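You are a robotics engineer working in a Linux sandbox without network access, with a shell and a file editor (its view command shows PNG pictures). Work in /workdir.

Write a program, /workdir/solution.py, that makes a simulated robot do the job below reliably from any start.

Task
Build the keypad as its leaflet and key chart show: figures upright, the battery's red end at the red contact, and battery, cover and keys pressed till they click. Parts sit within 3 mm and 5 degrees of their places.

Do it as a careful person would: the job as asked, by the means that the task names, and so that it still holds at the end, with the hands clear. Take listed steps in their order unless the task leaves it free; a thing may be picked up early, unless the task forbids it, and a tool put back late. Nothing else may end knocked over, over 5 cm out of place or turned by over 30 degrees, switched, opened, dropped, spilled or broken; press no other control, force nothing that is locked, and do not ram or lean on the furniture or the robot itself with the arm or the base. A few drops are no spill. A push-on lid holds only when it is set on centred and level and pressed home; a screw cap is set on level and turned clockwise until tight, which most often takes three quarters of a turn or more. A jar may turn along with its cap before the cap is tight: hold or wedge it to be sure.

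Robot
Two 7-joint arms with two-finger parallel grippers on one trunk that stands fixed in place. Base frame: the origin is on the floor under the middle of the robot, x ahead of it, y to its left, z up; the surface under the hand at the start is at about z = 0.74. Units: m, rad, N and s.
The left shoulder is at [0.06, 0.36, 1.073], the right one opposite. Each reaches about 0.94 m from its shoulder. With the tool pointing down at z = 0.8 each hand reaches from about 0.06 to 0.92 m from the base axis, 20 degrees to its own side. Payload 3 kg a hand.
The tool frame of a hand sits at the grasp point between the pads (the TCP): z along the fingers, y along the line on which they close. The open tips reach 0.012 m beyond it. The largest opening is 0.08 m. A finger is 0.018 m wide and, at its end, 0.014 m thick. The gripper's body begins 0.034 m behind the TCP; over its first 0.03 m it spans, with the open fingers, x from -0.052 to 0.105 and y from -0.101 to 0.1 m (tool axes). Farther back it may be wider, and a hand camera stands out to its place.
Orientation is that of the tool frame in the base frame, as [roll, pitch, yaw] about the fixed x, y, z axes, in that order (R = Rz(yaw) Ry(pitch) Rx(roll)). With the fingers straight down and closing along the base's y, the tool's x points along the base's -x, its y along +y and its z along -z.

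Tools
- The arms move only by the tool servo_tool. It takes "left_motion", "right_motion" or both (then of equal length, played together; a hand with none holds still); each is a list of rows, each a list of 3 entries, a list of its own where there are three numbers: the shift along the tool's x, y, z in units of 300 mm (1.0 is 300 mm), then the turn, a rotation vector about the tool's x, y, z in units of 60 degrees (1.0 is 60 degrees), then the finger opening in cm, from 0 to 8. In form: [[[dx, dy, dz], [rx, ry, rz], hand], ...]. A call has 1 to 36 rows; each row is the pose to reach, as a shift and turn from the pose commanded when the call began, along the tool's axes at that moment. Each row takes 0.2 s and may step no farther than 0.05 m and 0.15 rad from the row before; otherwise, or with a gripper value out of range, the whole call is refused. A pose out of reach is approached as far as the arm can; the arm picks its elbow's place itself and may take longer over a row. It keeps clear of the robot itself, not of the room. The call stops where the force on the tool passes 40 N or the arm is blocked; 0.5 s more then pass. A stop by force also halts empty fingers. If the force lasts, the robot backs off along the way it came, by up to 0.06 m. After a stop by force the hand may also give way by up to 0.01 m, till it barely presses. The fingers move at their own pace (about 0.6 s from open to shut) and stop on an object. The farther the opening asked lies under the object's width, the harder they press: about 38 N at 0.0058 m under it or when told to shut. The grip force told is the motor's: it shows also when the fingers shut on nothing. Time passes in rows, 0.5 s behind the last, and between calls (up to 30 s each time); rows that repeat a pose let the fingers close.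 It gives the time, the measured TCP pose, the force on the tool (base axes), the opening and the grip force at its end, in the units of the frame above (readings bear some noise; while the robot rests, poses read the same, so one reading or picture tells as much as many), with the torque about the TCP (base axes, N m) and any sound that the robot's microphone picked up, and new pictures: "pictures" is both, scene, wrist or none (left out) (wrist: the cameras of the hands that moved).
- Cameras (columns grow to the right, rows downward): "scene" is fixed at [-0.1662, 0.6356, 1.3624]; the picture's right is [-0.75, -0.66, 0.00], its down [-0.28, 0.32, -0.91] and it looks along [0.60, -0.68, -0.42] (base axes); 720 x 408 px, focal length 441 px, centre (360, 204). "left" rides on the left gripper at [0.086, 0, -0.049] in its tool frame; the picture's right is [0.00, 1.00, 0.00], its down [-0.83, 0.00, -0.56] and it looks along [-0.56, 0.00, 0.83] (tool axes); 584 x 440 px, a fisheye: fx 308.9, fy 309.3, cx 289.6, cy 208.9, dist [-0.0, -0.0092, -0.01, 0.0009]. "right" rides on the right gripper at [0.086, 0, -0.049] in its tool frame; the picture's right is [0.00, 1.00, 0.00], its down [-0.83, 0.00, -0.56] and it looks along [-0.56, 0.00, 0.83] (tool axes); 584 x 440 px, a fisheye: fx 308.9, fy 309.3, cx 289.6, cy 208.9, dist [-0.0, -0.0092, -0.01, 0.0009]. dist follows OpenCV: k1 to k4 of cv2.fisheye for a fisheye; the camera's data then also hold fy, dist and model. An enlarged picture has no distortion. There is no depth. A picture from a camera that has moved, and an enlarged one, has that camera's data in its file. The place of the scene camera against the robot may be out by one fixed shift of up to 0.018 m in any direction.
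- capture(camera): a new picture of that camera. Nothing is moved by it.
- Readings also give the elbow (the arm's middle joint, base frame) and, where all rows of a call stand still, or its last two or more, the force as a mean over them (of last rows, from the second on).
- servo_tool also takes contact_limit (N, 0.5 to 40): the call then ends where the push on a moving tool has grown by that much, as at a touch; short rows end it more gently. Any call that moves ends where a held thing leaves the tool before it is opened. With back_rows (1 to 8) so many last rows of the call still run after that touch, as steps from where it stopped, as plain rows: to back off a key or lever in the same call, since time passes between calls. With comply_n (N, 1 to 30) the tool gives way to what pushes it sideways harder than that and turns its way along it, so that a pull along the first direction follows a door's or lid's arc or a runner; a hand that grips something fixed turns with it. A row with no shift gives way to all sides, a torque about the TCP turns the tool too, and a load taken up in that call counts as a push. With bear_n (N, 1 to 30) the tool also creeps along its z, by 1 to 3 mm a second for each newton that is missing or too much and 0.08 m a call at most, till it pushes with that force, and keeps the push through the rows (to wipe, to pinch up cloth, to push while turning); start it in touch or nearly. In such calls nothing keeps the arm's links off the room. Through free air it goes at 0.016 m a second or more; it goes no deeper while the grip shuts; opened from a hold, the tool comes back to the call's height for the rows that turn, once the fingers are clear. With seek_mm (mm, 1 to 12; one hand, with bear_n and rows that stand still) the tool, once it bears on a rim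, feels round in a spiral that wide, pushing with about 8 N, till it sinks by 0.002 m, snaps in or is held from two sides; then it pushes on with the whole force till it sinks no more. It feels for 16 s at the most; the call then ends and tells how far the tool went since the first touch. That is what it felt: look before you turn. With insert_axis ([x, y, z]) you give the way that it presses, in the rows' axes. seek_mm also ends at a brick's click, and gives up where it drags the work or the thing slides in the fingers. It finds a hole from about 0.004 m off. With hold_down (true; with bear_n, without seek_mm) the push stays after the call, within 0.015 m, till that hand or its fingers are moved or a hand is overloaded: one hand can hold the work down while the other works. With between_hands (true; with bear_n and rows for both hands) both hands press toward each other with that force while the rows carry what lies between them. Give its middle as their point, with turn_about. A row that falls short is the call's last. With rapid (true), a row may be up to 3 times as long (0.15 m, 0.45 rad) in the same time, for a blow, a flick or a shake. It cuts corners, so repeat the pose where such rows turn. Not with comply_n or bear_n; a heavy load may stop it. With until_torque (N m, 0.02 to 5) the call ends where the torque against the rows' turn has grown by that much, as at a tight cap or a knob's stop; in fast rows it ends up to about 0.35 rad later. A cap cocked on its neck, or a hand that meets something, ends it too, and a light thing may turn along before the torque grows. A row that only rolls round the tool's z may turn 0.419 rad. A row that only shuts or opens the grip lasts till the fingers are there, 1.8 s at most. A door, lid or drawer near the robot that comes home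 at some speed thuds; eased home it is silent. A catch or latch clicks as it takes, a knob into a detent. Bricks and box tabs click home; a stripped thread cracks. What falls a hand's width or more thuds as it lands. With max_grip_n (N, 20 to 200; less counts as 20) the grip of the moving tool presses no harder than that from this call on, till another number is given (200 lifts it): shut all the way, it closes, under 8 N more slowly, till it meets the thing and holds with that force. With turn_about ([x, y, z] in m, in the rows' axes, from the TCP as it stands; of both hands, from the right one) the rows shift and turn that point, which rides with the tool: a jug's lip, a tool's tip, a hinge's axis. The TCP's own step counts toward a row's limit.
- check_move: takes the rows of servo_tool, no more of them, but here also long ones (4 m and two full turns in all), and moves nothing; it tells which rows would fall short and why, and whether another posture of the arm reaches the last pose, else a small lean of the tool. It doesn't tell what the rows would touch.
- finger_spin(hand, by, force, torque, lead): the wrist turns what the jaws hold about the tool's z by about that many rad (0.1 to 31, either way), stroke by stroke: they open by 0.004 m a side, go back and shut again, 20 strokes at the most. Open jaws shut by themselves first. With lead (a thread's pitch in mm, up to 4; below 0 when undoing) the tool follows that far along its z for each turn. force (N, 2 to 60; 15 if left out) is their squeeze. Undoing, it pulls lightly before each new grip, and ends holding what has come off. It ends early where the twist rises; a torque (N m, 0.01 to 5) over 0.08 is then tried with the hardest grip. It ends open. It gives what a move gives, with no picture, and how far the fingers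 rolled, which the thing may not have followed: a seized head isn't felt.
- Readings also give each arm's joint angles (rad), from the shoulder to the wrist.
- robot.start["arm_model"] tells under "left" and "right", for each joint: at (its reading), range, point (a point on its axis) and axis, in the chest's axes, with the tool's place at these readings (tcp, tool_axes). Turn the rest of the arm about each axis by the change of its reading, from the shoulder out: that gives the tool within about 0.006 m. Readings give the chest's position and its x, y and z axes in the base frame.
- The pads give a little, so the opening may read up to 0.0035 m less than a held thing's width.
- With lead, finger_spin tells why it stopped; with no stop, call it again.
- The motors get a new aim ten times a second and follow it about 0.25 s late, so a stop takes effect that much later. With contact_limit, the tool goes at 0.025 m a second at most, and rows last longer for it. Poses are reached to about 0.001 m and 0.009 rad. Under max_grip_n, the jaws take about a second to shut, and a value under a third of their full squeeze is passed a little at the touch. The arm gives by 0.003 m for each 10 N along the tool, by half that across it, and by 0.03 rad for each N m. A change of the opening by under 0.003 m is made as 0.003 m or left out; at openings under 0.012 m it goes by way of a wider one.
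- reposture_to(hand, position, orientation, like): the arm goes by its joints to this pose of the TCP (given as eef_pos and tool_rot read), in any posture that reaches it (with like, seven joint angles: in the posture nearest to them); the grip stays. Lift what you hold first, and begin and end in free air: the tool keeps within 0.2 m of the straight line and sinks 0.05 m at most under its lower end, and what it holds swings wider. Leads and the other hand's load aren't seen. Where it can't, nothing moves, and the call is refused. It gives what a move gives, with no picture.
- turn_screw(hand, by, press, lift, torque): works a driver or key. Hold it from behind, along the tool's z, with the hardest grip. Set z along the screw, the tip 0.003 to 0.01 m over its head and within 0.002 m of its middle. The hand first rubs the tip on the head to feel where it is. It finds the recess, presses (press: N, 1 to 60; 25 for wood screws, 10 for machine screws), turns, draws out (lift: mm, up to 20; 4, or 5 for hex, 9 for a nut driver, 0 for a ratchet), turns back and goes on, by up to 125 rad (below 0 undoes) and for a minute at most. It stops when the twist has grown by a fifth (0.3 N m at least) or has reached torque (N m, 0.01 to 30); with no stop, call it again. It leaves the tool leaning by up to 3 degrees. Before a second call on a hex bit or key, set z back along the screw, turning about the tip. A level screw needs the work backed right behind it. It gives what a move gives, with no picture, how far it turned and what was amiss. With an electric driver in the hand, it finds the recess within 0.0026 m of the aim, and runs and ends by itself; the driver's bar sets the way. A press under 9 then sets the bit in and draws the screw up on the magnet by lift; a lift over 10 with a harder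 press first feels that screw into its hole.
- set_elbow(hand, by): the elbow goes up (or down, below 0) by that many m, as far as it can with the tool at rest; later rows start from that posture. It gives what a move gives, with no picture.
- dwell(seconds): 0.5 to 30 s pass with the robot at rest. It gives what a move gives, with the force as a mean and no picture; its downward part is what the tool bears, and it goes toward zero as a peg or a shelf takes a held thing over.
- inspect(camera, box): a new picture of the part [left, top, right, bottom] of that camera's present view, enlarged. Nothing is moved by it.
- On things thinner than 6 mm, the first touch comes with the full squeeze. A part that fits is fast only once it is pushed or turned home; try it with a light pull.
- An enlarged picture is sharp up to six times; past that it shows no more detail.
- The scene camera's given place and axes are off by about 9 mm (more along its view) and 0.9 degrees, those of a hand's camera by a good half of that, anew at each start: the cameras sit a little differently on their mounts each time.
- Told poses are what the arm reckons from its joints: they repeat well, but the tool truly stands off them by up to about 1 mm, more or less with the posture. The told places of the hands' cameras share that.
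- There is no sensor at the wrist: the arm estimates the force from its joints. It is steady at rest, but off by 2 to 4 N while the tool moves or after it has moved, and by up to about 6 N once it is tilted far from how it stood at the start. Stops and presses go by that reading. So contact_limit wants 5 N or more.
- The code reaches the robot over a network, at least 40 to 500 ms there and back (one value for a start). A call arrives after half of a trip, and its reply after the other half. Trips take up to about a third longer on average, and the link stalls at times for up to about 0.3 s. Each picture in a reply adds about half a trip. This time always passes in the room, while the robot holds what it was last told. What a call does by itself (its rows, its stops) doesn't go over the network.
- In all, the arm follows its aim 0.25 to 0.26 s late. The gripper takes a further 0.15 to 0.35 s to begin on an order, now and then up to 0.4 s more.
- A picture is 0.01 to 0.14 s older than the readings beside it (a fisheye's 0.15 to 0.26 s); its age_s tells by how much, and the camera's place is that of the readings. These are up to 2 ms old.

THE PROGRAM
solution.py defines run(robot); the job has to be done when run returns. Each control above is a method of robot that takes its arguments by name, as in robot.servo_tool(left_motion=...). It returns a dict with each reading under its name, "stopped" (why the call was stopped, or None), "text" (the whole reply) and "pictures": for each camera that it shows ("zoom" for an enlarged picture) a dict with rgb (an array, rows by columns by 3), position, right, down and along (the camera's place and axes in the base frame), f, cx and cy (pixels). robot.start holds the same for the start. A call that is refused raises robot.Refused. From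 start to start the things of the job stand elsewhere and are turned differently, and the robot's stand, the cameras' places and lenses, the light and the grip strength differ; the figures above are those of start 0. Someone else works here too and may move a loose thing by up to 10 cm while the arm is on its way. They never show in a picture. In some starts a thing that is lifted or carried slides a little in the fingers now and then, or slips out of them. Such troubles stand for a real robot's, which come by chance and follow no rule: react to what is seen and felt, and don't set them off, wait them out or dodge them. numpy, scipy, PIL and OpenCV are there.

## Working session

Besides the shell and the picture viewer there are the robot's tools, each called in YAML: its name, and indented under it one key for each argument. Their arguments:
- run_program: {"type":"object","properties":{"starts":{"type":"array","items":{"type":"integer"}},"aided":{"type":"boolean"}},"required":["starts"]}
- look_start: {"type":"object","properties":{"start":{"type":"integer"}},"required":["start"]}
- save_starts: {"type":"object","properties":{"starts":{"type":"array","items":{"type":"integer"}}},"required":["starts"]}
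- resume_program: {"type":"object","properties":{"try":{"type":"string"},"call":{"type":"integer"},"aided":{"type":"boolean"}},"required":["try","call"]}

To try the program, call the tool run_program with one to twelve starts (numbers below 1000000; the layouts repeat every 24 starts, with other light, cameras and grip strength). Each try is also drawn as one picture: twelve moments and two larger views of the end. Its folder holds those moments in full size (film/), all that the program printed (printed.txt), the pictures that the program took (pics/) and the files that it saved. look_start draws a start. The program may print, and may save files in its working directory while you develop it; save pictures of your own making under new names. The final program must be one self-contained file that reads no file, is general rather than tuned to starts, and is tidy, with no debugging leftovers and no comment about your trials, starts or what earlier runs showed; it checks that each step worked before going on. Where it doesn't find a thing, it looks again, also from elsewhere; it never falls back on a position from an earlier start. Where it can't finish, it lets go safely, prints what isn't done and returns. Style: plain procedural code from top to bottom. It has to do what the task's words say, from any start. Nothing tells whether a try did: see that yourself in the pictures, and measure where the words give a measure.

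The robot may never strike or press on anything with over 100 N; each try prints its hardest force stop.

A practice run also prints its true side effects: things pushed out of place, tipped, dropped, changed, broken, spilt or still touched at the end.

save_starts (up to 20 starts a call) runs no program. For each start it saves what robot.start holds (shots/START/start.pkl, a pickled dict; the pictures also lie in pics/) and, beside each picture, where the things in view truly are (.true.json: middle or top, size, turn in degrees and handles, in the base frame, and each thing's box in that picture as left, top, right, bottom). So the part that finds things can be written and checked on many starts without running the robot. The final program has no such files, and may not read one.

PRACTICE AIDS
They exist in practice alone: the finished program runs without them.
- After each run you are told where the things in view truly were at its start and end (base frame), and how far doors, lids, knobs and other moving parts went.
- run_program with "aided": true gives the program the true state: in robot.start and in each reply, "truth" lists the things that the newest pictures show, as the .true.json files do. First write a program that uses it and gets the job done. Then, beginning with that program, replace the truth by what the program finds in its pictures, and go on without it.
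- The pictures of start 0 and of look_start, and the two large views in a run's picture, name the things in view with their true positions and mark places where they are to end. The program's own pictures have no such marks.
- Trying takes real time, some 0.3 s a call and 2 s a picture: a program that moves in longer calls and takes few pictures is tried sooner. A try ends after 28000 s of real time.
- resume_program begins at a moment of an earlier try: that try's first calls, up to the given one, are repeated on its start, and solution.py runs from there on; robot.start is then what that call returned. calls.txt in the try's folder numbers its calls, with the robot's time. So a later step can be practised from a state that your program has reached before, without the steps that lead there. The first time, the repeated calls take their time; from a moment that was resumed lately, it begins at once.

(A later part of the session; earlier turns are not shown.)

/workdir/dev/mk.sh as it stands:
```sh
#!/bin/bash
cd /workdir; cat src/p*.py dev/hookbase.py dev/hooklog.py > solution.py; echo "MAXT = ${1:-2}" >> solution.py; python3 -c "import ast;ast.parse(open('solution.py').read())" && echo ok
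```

```bash
cd /workdir; dev/mk.sh 8; cat dev/hookbase.py dev/hooklog.py | head -80
```

```text
ok


# ======== dev hook
import pickle, time
np.set_printoptions(precision=2, suppress=True, linewidth=200)
VIEWS = []
_zoom = zoom
def zoom(hand, points):
    v = _zoom(hand, points)
    v['n'] = len(VIEWS); v['fits'] = []
    VIEWS.append({**{k: x for k, x in v.items() if k != 'rgb'}, 'blurred': {}, 'jpg': cv2.imencode('.png', v['rgb'])[1], 'where': dict(lying()), 'built': list(built)})
    return v
def dump(name='views.pkl', **more):
    pickle.dump(dict(views=[{k: (x if k != 'blurred' else {}) for k, x in v.items() if k != 'colours'} for v in VIEWS], mount=mount, where=where, tint=tint, **more), open(name, 'wb'))
TN = {'circuit board':'board','battery cell':'battery','keypad cover':'cover','keypad case':'case'}
TN.update({w+' key cap':k for w,k in zip('zero one two three four five six seven eight nine clear total'.split(),'0123456789C=')})
def truth_pose(t):
    n = TN[t['name']]; c = 1000 * np.array(t['centre'])
    if n in ('board', 'cover', 'case'): c[2] = 1000 * t['foot_top_z'][0]
    return shift(*c) @ turn(z=np.radians(t['yaw'] + 90))

import sys, traceback
T0 = time.time(); SPENT = {}; NCALL = [0]; TRUTH = {}; DEPTH = [0]
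def log(*a): print(f"[{NCALL[0]:4d} {link['readings'].get('time_s', 0):6.0f}s]" + ' ' * DEPTH[0], *a)
_call = call
LAST = [0]; SW = []; COUNT = {}
def swivel(hand):
    W = reaching(hand, tool(hand))[0]; E = 1000 * np.array(link['readings'][hand + '_elbow']) - link['chest'] - (60, 360 * SIDE[hand], 0)
    side = unit(np.cross((0, 0, 1), W)); up = unit(np.cross(W, side))
    return np.degrees(np.arctan2(E @ side, E @ up))
def call(control, **k):
    t = time.time(); r = _call(control, **k); NCALL[0] += 1; COUNT[control] = COUNT.get(control, 0) + 1; SPENT[control] = SPENT.get(control, 0) + time.time() - t
    for t in r.get('truth') or []:
        if t['name'] in TN: TRUTH[TN[t['name']]] = (t, NCALL[0])
    heard = [l for l in r['text'].splitlines() if l.startswith('heard')]
    dt = r.get('time_s', 0) - LAST[0]; LAST[0] = r.get('time_s', LAST[0])
    if 'left_elbow' in r:
        for h in HANDS:
            if h + '_motion' in k or k.get('hand') == h:
                sw = swivel(h); q = r[h + '_joint angles']; SW.append(abs(sw))
                if abs(sw) > 55 or abs(q[6] + 0.785) > 2.82 or control == 'set_elbow' and abs(sw) > 30 or dt > 16 and 0: log('  ~', control, h, 'swivel', round(sw), np.array(q), tool(h)[:3, 3].round(), 'dt', round(dt))
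    for l in r['text'].splitlines():
        if 'short' in l and not r.get('stopped'): log('  ~', l[:200])
    if r.get('stopped') or heard: log('  *', control, (r.get('stopped') or '')[15:75 if 'changed by' in (r.get('stopped') or '') else 220], heard, {h: (tool(h)[:3, 3].round(1).tolist(), round(opening(h), 1)) for h in HANDS if h + '_motion' in k})
    return r
def terr(name, pose):
    if name not in TRUTH or NCALL[0] - TRUTH[name][1] > 1: return ''
    t = TRUTH[name][0]; P = truth_pose(t); o = offset(P, pose)
    return f"err {o[:3].round(1)} {np.degrees(o[3:]).round(1)} tilt {t['tilt']}"
def short(x):
    if isinstance(x, np.ndarray): return f"<{x[:3, 3].round(1)} {np.degrees(turn_of(x)).round(0)}>" if x.shape == (4, 4) else str(x.round(1)) if x.size < 7 else 'arr'
    if isinstance(x, dict): return f"view{x['n']}" if 'rgb' in x else str({k: short(v) for k, v in x.items() if k != 'approach'}).replace("'", '')
    if isinstance(x, (list, tuple)): return '(' + ', '.join(short(v) for v in x[:4]) + ')'
    if isinstance(x, (float, np.floating)): return f'{x:.2f}'
    return str(x)
def traced(fname, after=None, before=True):
    f = globals()[fname]
    def g(*a, **k):
        if before: log(fname, short(a))
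        DEPTH[0] += 1
        try: r = f(*a, **k)
        finally: DEPTH[0] -= 1
        if after: log('=', fname, '' if before else short(a), short(r), after(r, *a))
        return r
    globals()[fname] = g
SC = [0]
_best_fit = best_fit
def best_fit(views, *a, **k):
    r = _best_fit(views, *a, **k); SC.append(round(float(r[1]), 2)); views[0]['fits'].append((a[3], r[0], r[1])); return r
def scores():
    s = SC[1:]; del SC[1:]; return f'sc {s} v{len(VIEWS) - 1}'
for n in ('take_stock', 'pick', 'put_down', 'set_aside', 'place', 'press', 'calibrate'): traced(n)
traced('examine_key', lambda r, *a: scores() + ' ' + (terr(r[0], r[1]) if r[0] else ''), False)
traced('examine_battery', lambda r, *a: scores() + ' ' + (terr('battery', r) if r is not None else ''), False)
traced('locate_big', lambda r, n: short(where[n]) + scores() + terr(n, where[n]), False)
traced('look_again', lambda r, h, n: short(where[n]) + scores() + terr(n, where[n]), False)
traced('watch', lambda r, e, h, t: str(offset(seat(held[h][0]), lying()[held[h][0]]) * [1, 1, 1, 57.3, 57.3, 57.3]) + scores() + terr(held[h][0], lying()[held[h][0]]), False)
traced('look_at_seat', lambda r, n, h: 'clicked' if n in clicked and n not in BIG else str(offset(seat(n), where[n]) * [1, 1, 1, 57.3, 57.3, 57.3]) + scores() + terr(n, where[n]), False)
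_watch = watch
GRIP0 = {}
```

```bash
cd /workdir; cat src/p1*.py src/p2*.py
```

```text
"""Builds the keypad in the leaflet's order: board, battery, cover, then the keys row by row.

Lengths are in mm and angles in rad. A pose is a 4 x 4 matrix, a box is (x0, x1, y0, y1, z0, z1).
A part's own frame has x toward the display, y to the left and z up, as it sits in the keypad.
Parts are found by their colours in wide pictures and measured by fitting their edges in close ones.
"""
from itertools import islice, product

import cv2
import numpy as np
from scipy import ndimage
from scipy.optimize import differential_evolution
from scipy.spatial import KDTree
from scipy.spatial.transform import Rotation

inv, norm, PI = np.linalg.inv, np.linalg.norm, np.pi


# ------------------------------------------------------------------------------------- geometry

def shift(x=0, y=0, z=0):
    pose = np.eye(4)
    pose[:3, 3] = x, y, z
    return pose


def turn(x=0, y=0, z=0):
    """The pose that turns by this rotation vector."""
    pose = np.eye(4)
    pose[:3, :3] = cv2.Rodrigues(np.array([x, y, z], float))[0]
    return pose


def turn_of(pose):
    return Rotation.from_matrix(pose[:3, :3]).as_rotvec()


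def carry(pose, points):
    return np.asarray(points, float) @ pose[:3, :3].T + pose[:3, 3]


def unit(vectors):
    return vectors / (norm(vectors, axis=-1, keepdims=True) + 1e-12)


def wrap(angle):
    return (angle + PI) % (2 * PI) - PI


def nudged(pose, step):
    """The pose shifted by step[:3] and turned about its own origin by step[3:], in base axes."""
    moved = turn(*step[3:]) @ pose
    moved[:3, 3] = pose[:3, 3] + step[:3]
    return moved


def offset(pose, other):
    """The step that takes a pose to another."""
    return np.r_[other[:3, 3] - pose[:3, 3], turn_of(other @ inv(pose))]


def near(pose, other, distance, angle):
    step = offset(pose, other)
    return norm(step[:3]) < distance and norm(step[3:]) < angle


def corners(box, margin=0):
    return np.array(list(product(*np.reshape(box, (3, 2)) + (-margin, margin))), float)


def skin(boxes, spacing):
    """Points all over the faces of the boxes."""
    points = []
    for box in boxes:
        low, high = np.reshape(box, (3, 2)).T
        grid = np.array(list(product(*[np.linspace(a, b, int((b - a) / spacing) + 2) for a, b in zip(low, high)])))
        points.append(grid[((grid == low) | (grid == high)).any(axis=1)])
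    return np.vstack(points)


def mirrored(boxes):
    """The boxes and their mirror images in y."""
    return [twin for x0, x1, y0, y1, z0, z1 in boxes for twin in ((x0, x1, y0, y1, z0, z1), (x0, x1, -y1, -y0, z0, z1))]


# ---------------------------------------------------------------------------------------- shapes
# An edge point is a row: place, direction, the normals of its two faces, the radius of its
# rounding, and whether it also shows where both faces are in view (else only as an outline).

def box_edges(box, radius, spacing, foot=False, crease=False):
    core = np.reshape(box, (3, 2)) + (radius, -radius)
    axes, rows = np.eye(3), []
    for a, i, j in product(range(3), (0, 1), (0, 1)):
        b, c = (a + 1) % 3, (a + 2) % 3
        first, second = axes[b] * (2 * i - 1), axes[c] * (2 * j - 1)
        length = core[a, 1] - core[a, 0]
        count = int(length / spacing + 0.6) if foot or (first + second)[2] >= 0 else 0
        for k in range(count):
            place = axes[a] * (core[a, 0] + length * (0.1 + 0.8 * (k + 0.5) / count))
            place += axes[b] * core[b, i] + axes[c] * core[c, j]
            rows.append(np.r_[place, axes[a], first, second, radius, crease])
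    return rows


def painted_line(start, end, normal, count):
    start, end = np.array(start, float), np.array(end, float)
    return [np.r_[start + s * (end - start), unit(end - start), normal, normal, 0, 1]
            for s in np.linspace(0.1, 0.9, count)]


def painted_ring(x, y, z, radius, count):
    return [np.r_[x + radius * np.cos(a), y + radius * np.sin(a), z, -np.sin(a), np.cos(a), 0, 0, 0, 1, 0, 0, 1, 0, 1]
            for a in np.arange(count) * 2 * PI / count]


def shape(boxes, edges, inset, handles=()):
    """A part's boxes and edges. A handle is a box to grip, the axes to close along, the depths of grip and a cost."""
    boxes = np.array(boxes, float)
    bounds = np.c_[boxes[:, ::2].min(axis=0), boxes[:, 1::2].max(axis=0)].ravel()
    return dict(boxes=boxes, cores=boxes + inset * np.array([1, -1] * 3), bounds=bounds, edges=np.array(edges),
                skin=skin(boxes, 6), handles=handles)


def case_shape():
    walls = mirrored([(-86, 86, 48, 52, 0, 36)]) + [(-86, -82, -52, 52, 0, 36), (82, 86, -52, 52, 0, 36)]
    edges = box_edges((-86, 86, -52, 52, 0, 36), 1.7, 8, foot=True)
    for wall in walls:
        inward = -unit(corners(wall).mean(axis=0) * (1, 1, 0))
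        edges += [row for row in box_edges(wall, 1.7, 9) if (row[6:9] + row[9:12]) @ (inward + (0, 0, 1)) > 1.9]
    for side, z in ((-1, 15), (1, 27.2)):
        edges += painted_line((-86, -45, z), (-86, 45, z), (-1, 0, 0), 8)
        edges += painted_line((-86, 44.9 * side, 15), (-86, 44.9 * side, 27.2), (-1, 0, 0), 4)
        edges += painted_ring(-62, 34 * side, 10.7, 6, 6) + painted_ring(64, 37 * side, 10.7, 6, 6)
    return shape([(-86, 86, -52, 52, 0, 11)] + walls, edges, 0.9)


def board_shape():
    plate, display, chip = (-75, 75, -44, 44, 0, 1.6), (46.7, 66.9, -26.9, 26.9, 0, 23), (-35, -25, -12, 12, 0, 4.5)
    contacts = mirrored([(3.1, 18.9, 25.6, 30, 0, 15.6)])
    clips = mirrored([(0.8, 3.6, 16.2, 22, 0, 13.1), (18.5, 21.3, 16.2, 22, 0, 13.1)])
    edges = box_edges(plate, 0.3, 8, foot=True) + box_edges(display, 0.4, 6, crease=True) + box_edges(chip, 0.3, 7)
    for box in contacts + clips:
        edges += box_edges(box, 0.45, 4.5)
    for k in range(9):
        edges += painted_ring(-46.8, 26.5 - 6.02 * k, 1.6, 1.76, 4)
    for x, y in ((-63.2, 34), (-63.2, -34), (62.8, -37)):
        edges += painted_ring(x, y, 1.6, 2.9, 6)
    handles = [(display, 'y', (13, 9), 0), (display, 'x', (13, 9), 0.3)]
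    handles += [((3.1, 18.9, -30, 30, 0, 15.6), 'y', (6, 4.5), 0.8)]
    handles += [(pair, 'x', (8, 6), 2) for pair in mirrored([(0.8, 21.3, 16.2, 22, 0, 13.1)])]
    return shape([plate, display, chip] + contacts + clips, edges, 0.3, handles)


def battery_shape():
    """The red end points along -y."""
    edges = box_edges((-6.9, 6.9, -28.5, 30, -6.9, 6.9), 6.9, 3, foot=True)
    for angle in np.arange(16) * PI / 8:
        out, along = np.array([np.cos(angle), 0, np.sin(angle)]), np.array([-np.sin(angle), 0, np.cos(angle)])
        edges.append(np.r_[6.9 * out + (0, -9, 0), along, out, out, 0, 1])
        edges.append(np.r_[6.1 * out + (0, -22.7, 0), along, out, 0, -1, 0, 0.8, 0])
        edges.append(np.r_[6.1 * out + (0, 24.2, 0), along, out, 0, 1, 0, 0.8, 0])
    body = (-7, 7, -25, 25, -7, 7)
    handles = [((-7, 7, y - 1, y + 1, -7, 7), 'x', (11.5, 10), abs(y) / 10) for y in (0, 5, -5, 14, -14)]
    return shape([body], edges, 2.3, handles + [(body, 'y', (11.5, 10), 0.5)])


def cover_shape():
    plate, window = (-85.6, 85.6, -51.8, 51.8, 6.1, 9), (46.1, 70.1, -28.9, 28.9, 8, 21.6)
    stems = [(x - 4.14, x + 4.14, y - 4.14, y + 4.14, 8, 20) for x, y in product(ROWS, COLUMNS)]
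    edges = box_edges(plate, 1.3, 9, foot=True) + box_edges(window, 0.9, 9)
    for stem in stems:
        edges += box_edges(stem, 1.3, 3)
    handles = [((x - 4, x + 4, -31.1, 31.1, 8, 20), 'y', (8,), abs(x) / 80) for x in ROWS]
    handles += [((x - 35.1, x + 4.1, y - 4, y + 4, 8, 20), 'x', (8,), 0.3 + abs(x - 15) / 80 + abs(y) / 30)
                for x, y in product(ROWS[:3], COLUMNS)]
    handles += [(window, 'xy', (10.5,), 0.8)]
    return shape([plate, window, (-81, 81, -47, 47, 0, 8)] + stems, edges, 0.65, handles)


def key_shape():
    box = (-9, 9, -10, 10, -7.37, 7.37)
    handles = [(box, 'xyz', (5.5, 4.5, 9, 12, 3.5), 0)]
    return shape([box], box_edges(box, 0.3, 2.2, foot=True, crease=True), 0.3, handles)


ROWS, COLUMNS = (24, -7, -38, -69), (27, 0, -27)
KEYS = tuple('7894561230C=')
PARTS = ('board', 'battery', 'cover') + KEYS
BIG = ('case', 'board', 'cover')
SHAPES = dict(case=case_shape(), board=board_shape(), battery=battery_shape(), cover=cover_shape(), key=key_shape())

# The edges by which a carried part is measured. The cover's dark rim is lost against the open case, so its stems serve.
MARKS = {name: form['edges'] for name, form in SHAPES.items()}
MARKS['cover'] = MARKS['cover'][(MARKS['cover'][:, 2] > 17.5) & (MARKS['cover'][:, 0] < 40)]

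# What each part sits on, and its pose there when it is home.
SEATS = dict(board=('case', shift(1.2, 0, 11)), battery=('board', shift(11, 0, 10)), cover=('case', shift(0, 0, 30)))
SEATS.update({key: ('cover', shift(x, y, 18.4)) for key, (x, y) in zip(KEYS, product(ROWS, COLUMNS))})

# The two rails on which the board lies at first, in its frame.
RAILS = np.array([(-51, -41, -33, 33, -10, 0), (39, 49, -33, 33, -10, 0)])

# The keys' figures, each as 24 rows of 16 dots that lie 0.65 mm apart.
FIGURES = {
    '7': '0000000000001ff81ff800380030007000e000e001c001c0038003800380070007000700000000000000000000000000',
    '8': '00000000000007e00ff01c781c381c381c700fe007e01e701c383c381c381c381ff00fe0000000000000000000000000',
    '9': '00000000000007e00ff01e701c381c381c381c381e780ff807b8003800381e700ff007e00000000000003ffc3ffc0000',
    '4': '00000000000000f001f001f003f0077006700e701c70187038703ffc3ffc007000700070000000000000000000000000',
    '5': '0000000000001ff01ff01c001c001c001cc01ff01ff81c380038003808381c381ff00fe0018000000000000000000000',
    '6': '00000000000003e00ff00e701c301c001c001ff01ff01c381c381c381c381e380ff007e00000000000003ffc3ffc0000',
    '1': '00000000000001c007c00fc00dc001c001c001c001c001c001c001c001c001c01ffc1ffc000000000000000000000000',
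    '2': '00000000000007e00ff01e781c380038007800f001e003c007800f001e001c001ff81ff8000000000000000000000000',
    '3': '00000000000007e00ff01e781c380038007003e003e001f0003800381c381e780ff007e0000000000000000000000000',
    '0': '00000000000007e00ff00e701c381c381c381c381c381c381c381c381c380e700ff007e0000000000000000000000000',
    'C': '00000000000003e00ff81ffc3c1e380c700070007000700070007800380e3c1e1ffc0ff8008000000000000000000000',
    '=': '00000000000000000000000000003ff83ff800000000000000003ff83ff8000000000000000000000000000000000000',
}

# The hand in the tool frame. A finger's y counts from its pad's face.
DOWN = np.diag([-1.0, 1, -1, 1])
TIP = 12.4
FINGER = [(-9, 9, 0, 14.4, -4.4, TIP), (-10.5, 10.5, 2, 19, -9, -4.4), (-10.5, 10.5, 5, 23, -15, -9),
          (-10.5, 10.5, 8, 26, -34, -15)]
PALM = [(-17, 17, -103, 103, -48, -34), (-23, 23, -103, 103, -64, -48), (-33, 33, -103, 103, -110, -64),
        (-52, -23, -16, 16, -85, -45), (23, 112, -15, 15, -85, -57), (73, 93, -15, 15, -57, -44)]
WRIST = [(-55, 55, -55, 55, -260, -110)]
FINGER_SKIN, WRIST_SKIN, FOREARM_SKIN = skin(FINGER, 3.5), skin(WRIST, 25), skin([(-40, 400, -85, 85, -70, 70)], 25)
PALM_SKIN = np.vstack([skin(PALM, 9), skin(PALM[::3], 3), WRIST_SKIN])


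def kind(name):
    return name if name in SHAPES else 'key'


def bodies(parts, which='boxes'):
    """For parts given by name and pose: each pose with the part's boxes, or with their cores."""
    return [(pose, SHAPES[kind(name)][which]) for name, pose in parts.items()]


def bottom(name, pose):
    return carry(pose, SHAPES[kind(name)]['skin'])[:, 2].min()


def hand_boxes(opening):
    return np.array(mirrored(np.add(FINGER, np.array([0, 0, 1, 1, 0, 0]) * opening / 2)) + PALM + WRIST)


def hand_skin(opening):
    finger = FINGER_SKIN + (0, opening / 2, 0)
    return np.vstack([finger, finger * (1, -1, 1), PALM_SKIN])


def finger_shape(opening):
    """The lines on the fingers that their own camera sees."""
    edges = []
    for side in (1, -1):
        for y0, z0, y1, z1, count in ((9.35, -5, 9.35, 8.5, 8), (14.3, -5, 14.3, 7.5, 6), (2, 9.6, 12, 9.6, 10)):
            start, end = (9, side * (opening / 2 + y0), z0), (9, side * (opening / 2 + y1), z1)
            edges += painted_line(start, end, (1, 0, 0), count)
    return shape([(-1, 1, -1, 1, -40, -38)], edges, 0)


# ------------------------------------------------------------------------------ what is known now

HANDS = ('left', 'right')
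SIDE = dict(left=1, right=-1)
OTHER = dict(left='right', right='left')
MAP = (300, -750, 1000, 1500)   # the plan of the bench: its corner (x, y) and its size
TALLEST = 55                    # no loose thing stands higher over the mat, so only lower moves need to feel their way

link = {}       # the robot, its newest readings and the state of the work
jaws = {}       # the opening that each hand was told
mount = {}      # each hand camera's pose in its tool frame
tint = {}       # the mat's colour as each hand camera shows it
bench = {}      # the mat's height and outline, and what stands on and around it
where = {}      # the pose of every part that lies somewhere
held = {}       # for a hand that carries a part: its name and the tool's pose in its frame
built = []      # the parts that are home
clicked = set()  # the parts that were heard to click


class Trouble(Exception):
    """A step did not go as planned."""


def call(control, **arguments):
    try:
        reply = getattr(link['robot'], control)(**arguments)
    except link['robot'].Refused as refusal:
        raise Trouble(f'{control} was refused: {refusal}') from refusal
    if any(line.startswith('heard') and ('snap' in line or 'click' in line) for line in reply['text'].splitlines()):
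        clicked.add(link['fitting'])
    if 'left_eef_pos' in reply:
        link['readings'] = reply
    return reply


def tool(hand):
    pose = shift(*1000 * np.array(link['readings'][hand + '_eef_pos']))
    pose[:3, :3] = Rotation.from_euler('xyz', link['readings'][hand + '_tool_rot']).as_matrix()
    return pose


def opening(hand):
    return 1000 * link['readings'][hand + '_opening']


def lying():
    """The poses of all parts, those in a hand included."""
    return {**where, **{name: tool(hand) @ inv(grip) for hand, (name, grip) in held.items()}}


def seat(name):
    base, pose = SEATS[name]
    return where[base] @ pose


def on_seat(name, height):
    """Whether a part lies square over its seat, no higher than this."""
    points = corners(SHAPES[kind(name)]['bounds']) * (1, 1, 0)
    off = carry(where[name], points) - carry(seat(name), points)
    return norm(off[:, :2], axis=1).max() < 2.5 and off[:, 2].max() < height


def within(name, pose, places, margin):
    """Which places of the plan lie in the outline of a part in this pose, widened by the margin."""
    return (abs((places - pose[:2, 3]) @ pose[:2, :2]) < SHAPES[kind(name)]['bounds'][1:4:2] + margin).all(axis=-1)


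def fallen(name, pose):
    """The pose in which a part comes to rest on the mat when it is let go like this, and the angle that it tips by."""
    axis = abs(pose[2, :3]).argmax() if kind(name) == 'key' else 2
    up = pose[:3, axis] * (np.sign(pose[2, axis]) if kind(name) == 'key' else 1)
    angle = np.arccos(np.clip(up[2], -1, 1))
    pose = nudged(pose, np.r_[0, 0, 0, angle * unit(np.cross(up, (0, 0, 1)))])
    return shift(z=bench['level'] - bottom(name, pose)) @ pose, angle


def note_pose(name, pose):
    """Keeps a part's new pose; what is built moves with the case and the cover."""
    if name in built and name in where and name != 'board':
        step = pose @ inv(where[name])
        where.update({member: step @ where[member] for member in built})
    where[name] = pose


# ----------------------------------------------------------------------------------- moving a hand

def reaching(hand, pose):
    """The way from the shoulder to the wrist, and the arm's stretch."""
    wrist = pose[:3, 3] - 207 * pose[:3, 2] - link['chest'] - (60, 360 * SIDE[hand], 0)
    along = wrist @ pose[:3, 2]
    return wrist, np.hypot(along, norm(wrist - along * pose[:3, 2]) - 88)


def yaw_of(hand, pose):
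    """The tool's yaw, counted within the wrist's range, and how far that is from mid-range."""
    wrist = reaching(hand, pose)[0]
    middle = np.arctan2(wrist[1], wrist[0]) - SIDE[hand] * PI / 4
    twist = wrap(np.arctan2(-pose[1, 0] - pose[0, 1], pose[1, 1] - pose[0, 0]) - middle)
    return middle + twist, twist


def strain(hand, pose):
    """The cost of holding a pose with the elbow up; infinite where the arm cannot."""
    wrist, stretch = reaching(hand, pose)
    if stretch > 716:
        return np.inf
    pitch = np.arctan2(-wrist[2], norm(wrist[:2]) - 88) + np.arccos((stretch + 47500 / stretch) / 786) + 0.21
    ahead = unit(wrist[:2])
    sideways = ahead[0] * pose[1, 2] - ahead[1] * pose[0, 2]
    bend = np.arctan2(-pose[2, 2], ahead @ pose[:2, 2]) - pitch
    twist = abs(yaw_of(hand, pose)[1]) + 0.5 * abs(sideways)
    if twist > 2.8:
        return np.inf
    return max(0, stretch - 695) / 40 + max(0, twist - 2.2) + max(0, 0.4 - bend) * (1 + 4 * abs(sideways))


def sweep(hand, poses, step):
    """Poses along straight lines through the given ones, the wrist turning within its range."""
    path = []
    for start, end in zip(poses, poses[1:]):
        ends = []
        for pose in (start, end):
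            yaw = yaw_of(hand, pose)[0]
            ends.append(np.r_[pose[:3, 3], turn_of(turn(z=-yaw) @ pose @ DOWN), yaw])
        change = ends[1] - ends[0]
        count = int(max(norm(change[:3]) / step, (norm(change[3:6]) + abs(change[6])) / 0.13)) + 1
        for k in range(1, count + 1):
            now = ends[0] + change * k / count
            path.append(shift(*now[:3]) @ turn(z=now[6]) @ turn(*now[3:6]) @ DOWN)
    return path


def move(hand, *poses, step=42, rest=0, **options):
    """Moves through the poses. Tells whether the hand got there."""
    path = sweep(hand, [tool(hand), *poses], step)
    path += path[-1:] * rest
    for first in range(0, len(path), 22):
        steps = [inv(tool(hand)) @ pose for pose in path[first:first + 22]]
        rows = [[(s[:3, 3] / 300).tolist(), (turn_of(s) * 3 / PI).tolist(), float(jaws[hand]) / 10] for s in steps]
        stopped = call('servo_tool', **{hand + '_motion': rows}, **options)['stopped']
        if hand in held and (opening(hand) < 9 or 'left the tool' in (stopped or '')):
            raise Trouble(f'{held.pop(hand)[0]} slipped out of the {hand} hand')
        if stopped or not near(tool(hand), path[first + len(rows) - 1], 6, 0.03):
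            return False
    return True


def feel(hand, pose, force=10, step=5):
    """A slow move that ends at a touch. Tells whether the hand got there untouched."""
    return move(hand, pose, step=step, contact_limit=force)


def settle(hand, pose):
    """Makes up for what a move has left over."""
    for _ in range(3):
        if not near(tool(hand), pose, 0.4, 0.008):
            move(hand, pose, step=8, rest=1)


def set_jaws(hand, width):
    jaws[hand] = width
    call('servo_tool', **{hand + '_motion': [[[0, 0, 0], [0, 0, 0], float(width) / 10]]}, max_grip_n=30)


def cells(points):
    """The rows and columns of points in the plan of the bench."""
    index = np.clip(np.rint(points[..., :2] - MAP[:2]).astype(int), 0, np.array(MAP[2:]) - 1)
    return index[..., 0], index[..., 1]


def disc(radius):
    return cv2.getStructuringElement(cv2.MORPH_ELLIPSE, (2 * int(radius) + 1,) * 2)


def top_of(pose, box, x, y):
    """The height of a box's top over these places of the plan; zero beside the box."""
    lows, tops = [], []
    for (per_x, per_y, per_z, rest), faces in zip(inv(pose), np.reshape(box, (3, 2)) + (-0.5, 0.5)):
        first, second = ((face - rest - per_x * x - per_y * y) / (per_z or 1e-9) for face in faces)
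        lows.append(np.minimum(first, second))
        tops.append(np.maximum(first, second))
    top = np.min(tops, axis=0)
    return (top - 0.5) * (top > np.max(lows, axis=0))


def relief(margin, parts, low=np.inf):
    """The heights of the bench with these parts, widened by the margin. Beside the mat it may be as deep as low."""
    heights = np.full(MAP[2:], min(bench['level'], low), np.float32)
    for pose, boxes in [bench['mat'], *bench['rests'], *bodies(parts)]:
        for box in boxes:
            window = tuple(slice(index.min(), index.max() + 1) for index in cells(carry(pose, corners(box))))
            rows, columns = np.ogrid[window]
            heights[window] = np.maximum(heights[window], top_of(pose, box, MAP[0] + rows, MAP[1] + columns))
    return cv2.dilate(np.maximum(heights, bench['clutter']), disc(margin))


def airspace(hand, margin):
    """The heights above which this hand may move fast."""
    others = {name: pose for name, pose in lying().items() if hand not in held or name != held[hand][0]}
    return np.maximum(relief(margin, others), bench['level'] + TALLEST)


def headroom(pose, points, heights):
    """How far the points could sink from this pose before they touch."""
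    points = carry(pose, points)
    return (points[:, 2] - heights[cells(points)]).min()


def bulk(hand):
    """Points all over the hand and its load, in the tool frame."""
    if hand not in held:
        return np.vstack([hand_skin(opening(hand)), hand_skin(jaws[hand])])
    name, grip = held[hand]
    return np.vstack([hand_skin(opening(hand)), carry(inv(grip), SHAPES[kind(name)]['skin'])])


def arm_points(hand, pose):
    """Points all over the hand, its load and its forearm, with the tool in this pose and the elbow up."""
    wrist, way = carry(pose, (0, 0, -207)), reaching(hand, pose)[0]
    to_elbow = (0, 0, np.sqrt(max(0, 327 ** 2 - (0.42 * norm(way)) ** 2))) - 0.58 * way
    forearm = shift(*wrist) @ turn(z=np.arctan2(to_elbow[1], to_elbow[0])) @ turn(y=-np.arcsin(unit(to_elbow)[2]))
    return np.vstack([carry(pose, bulk(hand)[::7]), carry(pose, WRIST_SKIN), carry(forearm, FOREARM_SKIN)])


def crowding(hand, poses):
    """In how many of these poses the arm comes close to the other one."""
    other = KDTree(arm_points(OTHER[hand], tool(OTHER[hand])))
    return sum(other.query(arm_points(hand, pose), distance_upper_bound=40)[0].min() < np.inf for pose in poses)


def hover(hand, pose):
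    """The pose raised into free air."""
    return shift(z=max(0, 10 - headroom(pose, bulk(hand), airspace(hand, 9)))) @ pose


def lift(hand):
    """Raises the hand straight up into free air."""
    for _ in range(4):
        goal = hover(hand, tool(hand))
        if near(tool(hand), goal, 4, 1):
            return
        move(hand, goal, step=12)
    raise Trouble(f'the {hand} hand could not rise')


def at_height(pose, z):
    return shift(z=max(0, z - pose[2, 3])) @ pose


def raise_elbow(hand):
    """Sets the elbow upright again, since it drifts sideways as the wrist turns to and fro."""
    across = unit(np.cross((0, 0, 1), reaching(hand, tool(hand))[0]))
    if abs((1000 * np.array(link['readings'][hand + '_elbow']) - carry(tool(hand), (0, 0, -207))) @ across) > 80:
        call('set_elbow', hand=hand, by=0.3)


def travel(hand, goal, slack=6):
    """Goes to a pose by the lowest clear way: straight, or up, across and down, if need be by the bench's front."""
    lift(hand)
    start, points, heights = tool(hand), bulk(hand), airspace(hand, 9)
    ways = []
    for detour, rise in product((False, True), (0, 10, 20, 40, 60, 90, 130, 180, 250)):
        level = min(start[2, 3], goal[2, 3]) + rise
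        way = [at_height(start, level), at_height(goal, level)]
        if detour:
            way[1:1] = [nudged(end, np.r_[600 - end[0, 3], 150 * SIDE[hand] - end[1, 3], 0, 0, 0, 0]) for end in way]
        path = sweep(hand, way, 12)
        room = min(headroom(pose, points, heights) for pose in way[:1] + path)
        if room > 0 and max(reaching(hand, pose)[1] for pose in path) < 720:
            ways.append((crowding(hand, sweep(hand, [start, *way, goal], 25)), -min(room, 5), way))
            if ways[-1][:2] == (0, -5):
                break
    if not ways:
        raise Trouble(f'no clear way for the {hand} hand')
    move(hand, *min(ways, key=lambda option: option[:2])[2], goal, step=28 if hand in held else 42, rest=2)
    arrived = near(tool(hand), goal, slack, slack / 200)
    raise_elbow(hand)
    if not arrived:
        raise Trouble(f'the {hand} hand did not get where it was sent')


def park(hand):
    home = shift(430, 440 * SIDE[hand], 1060) @ DOWN
    if not near(tool(hand), home, 30, 4):
        travel(hand, home, 30)
```

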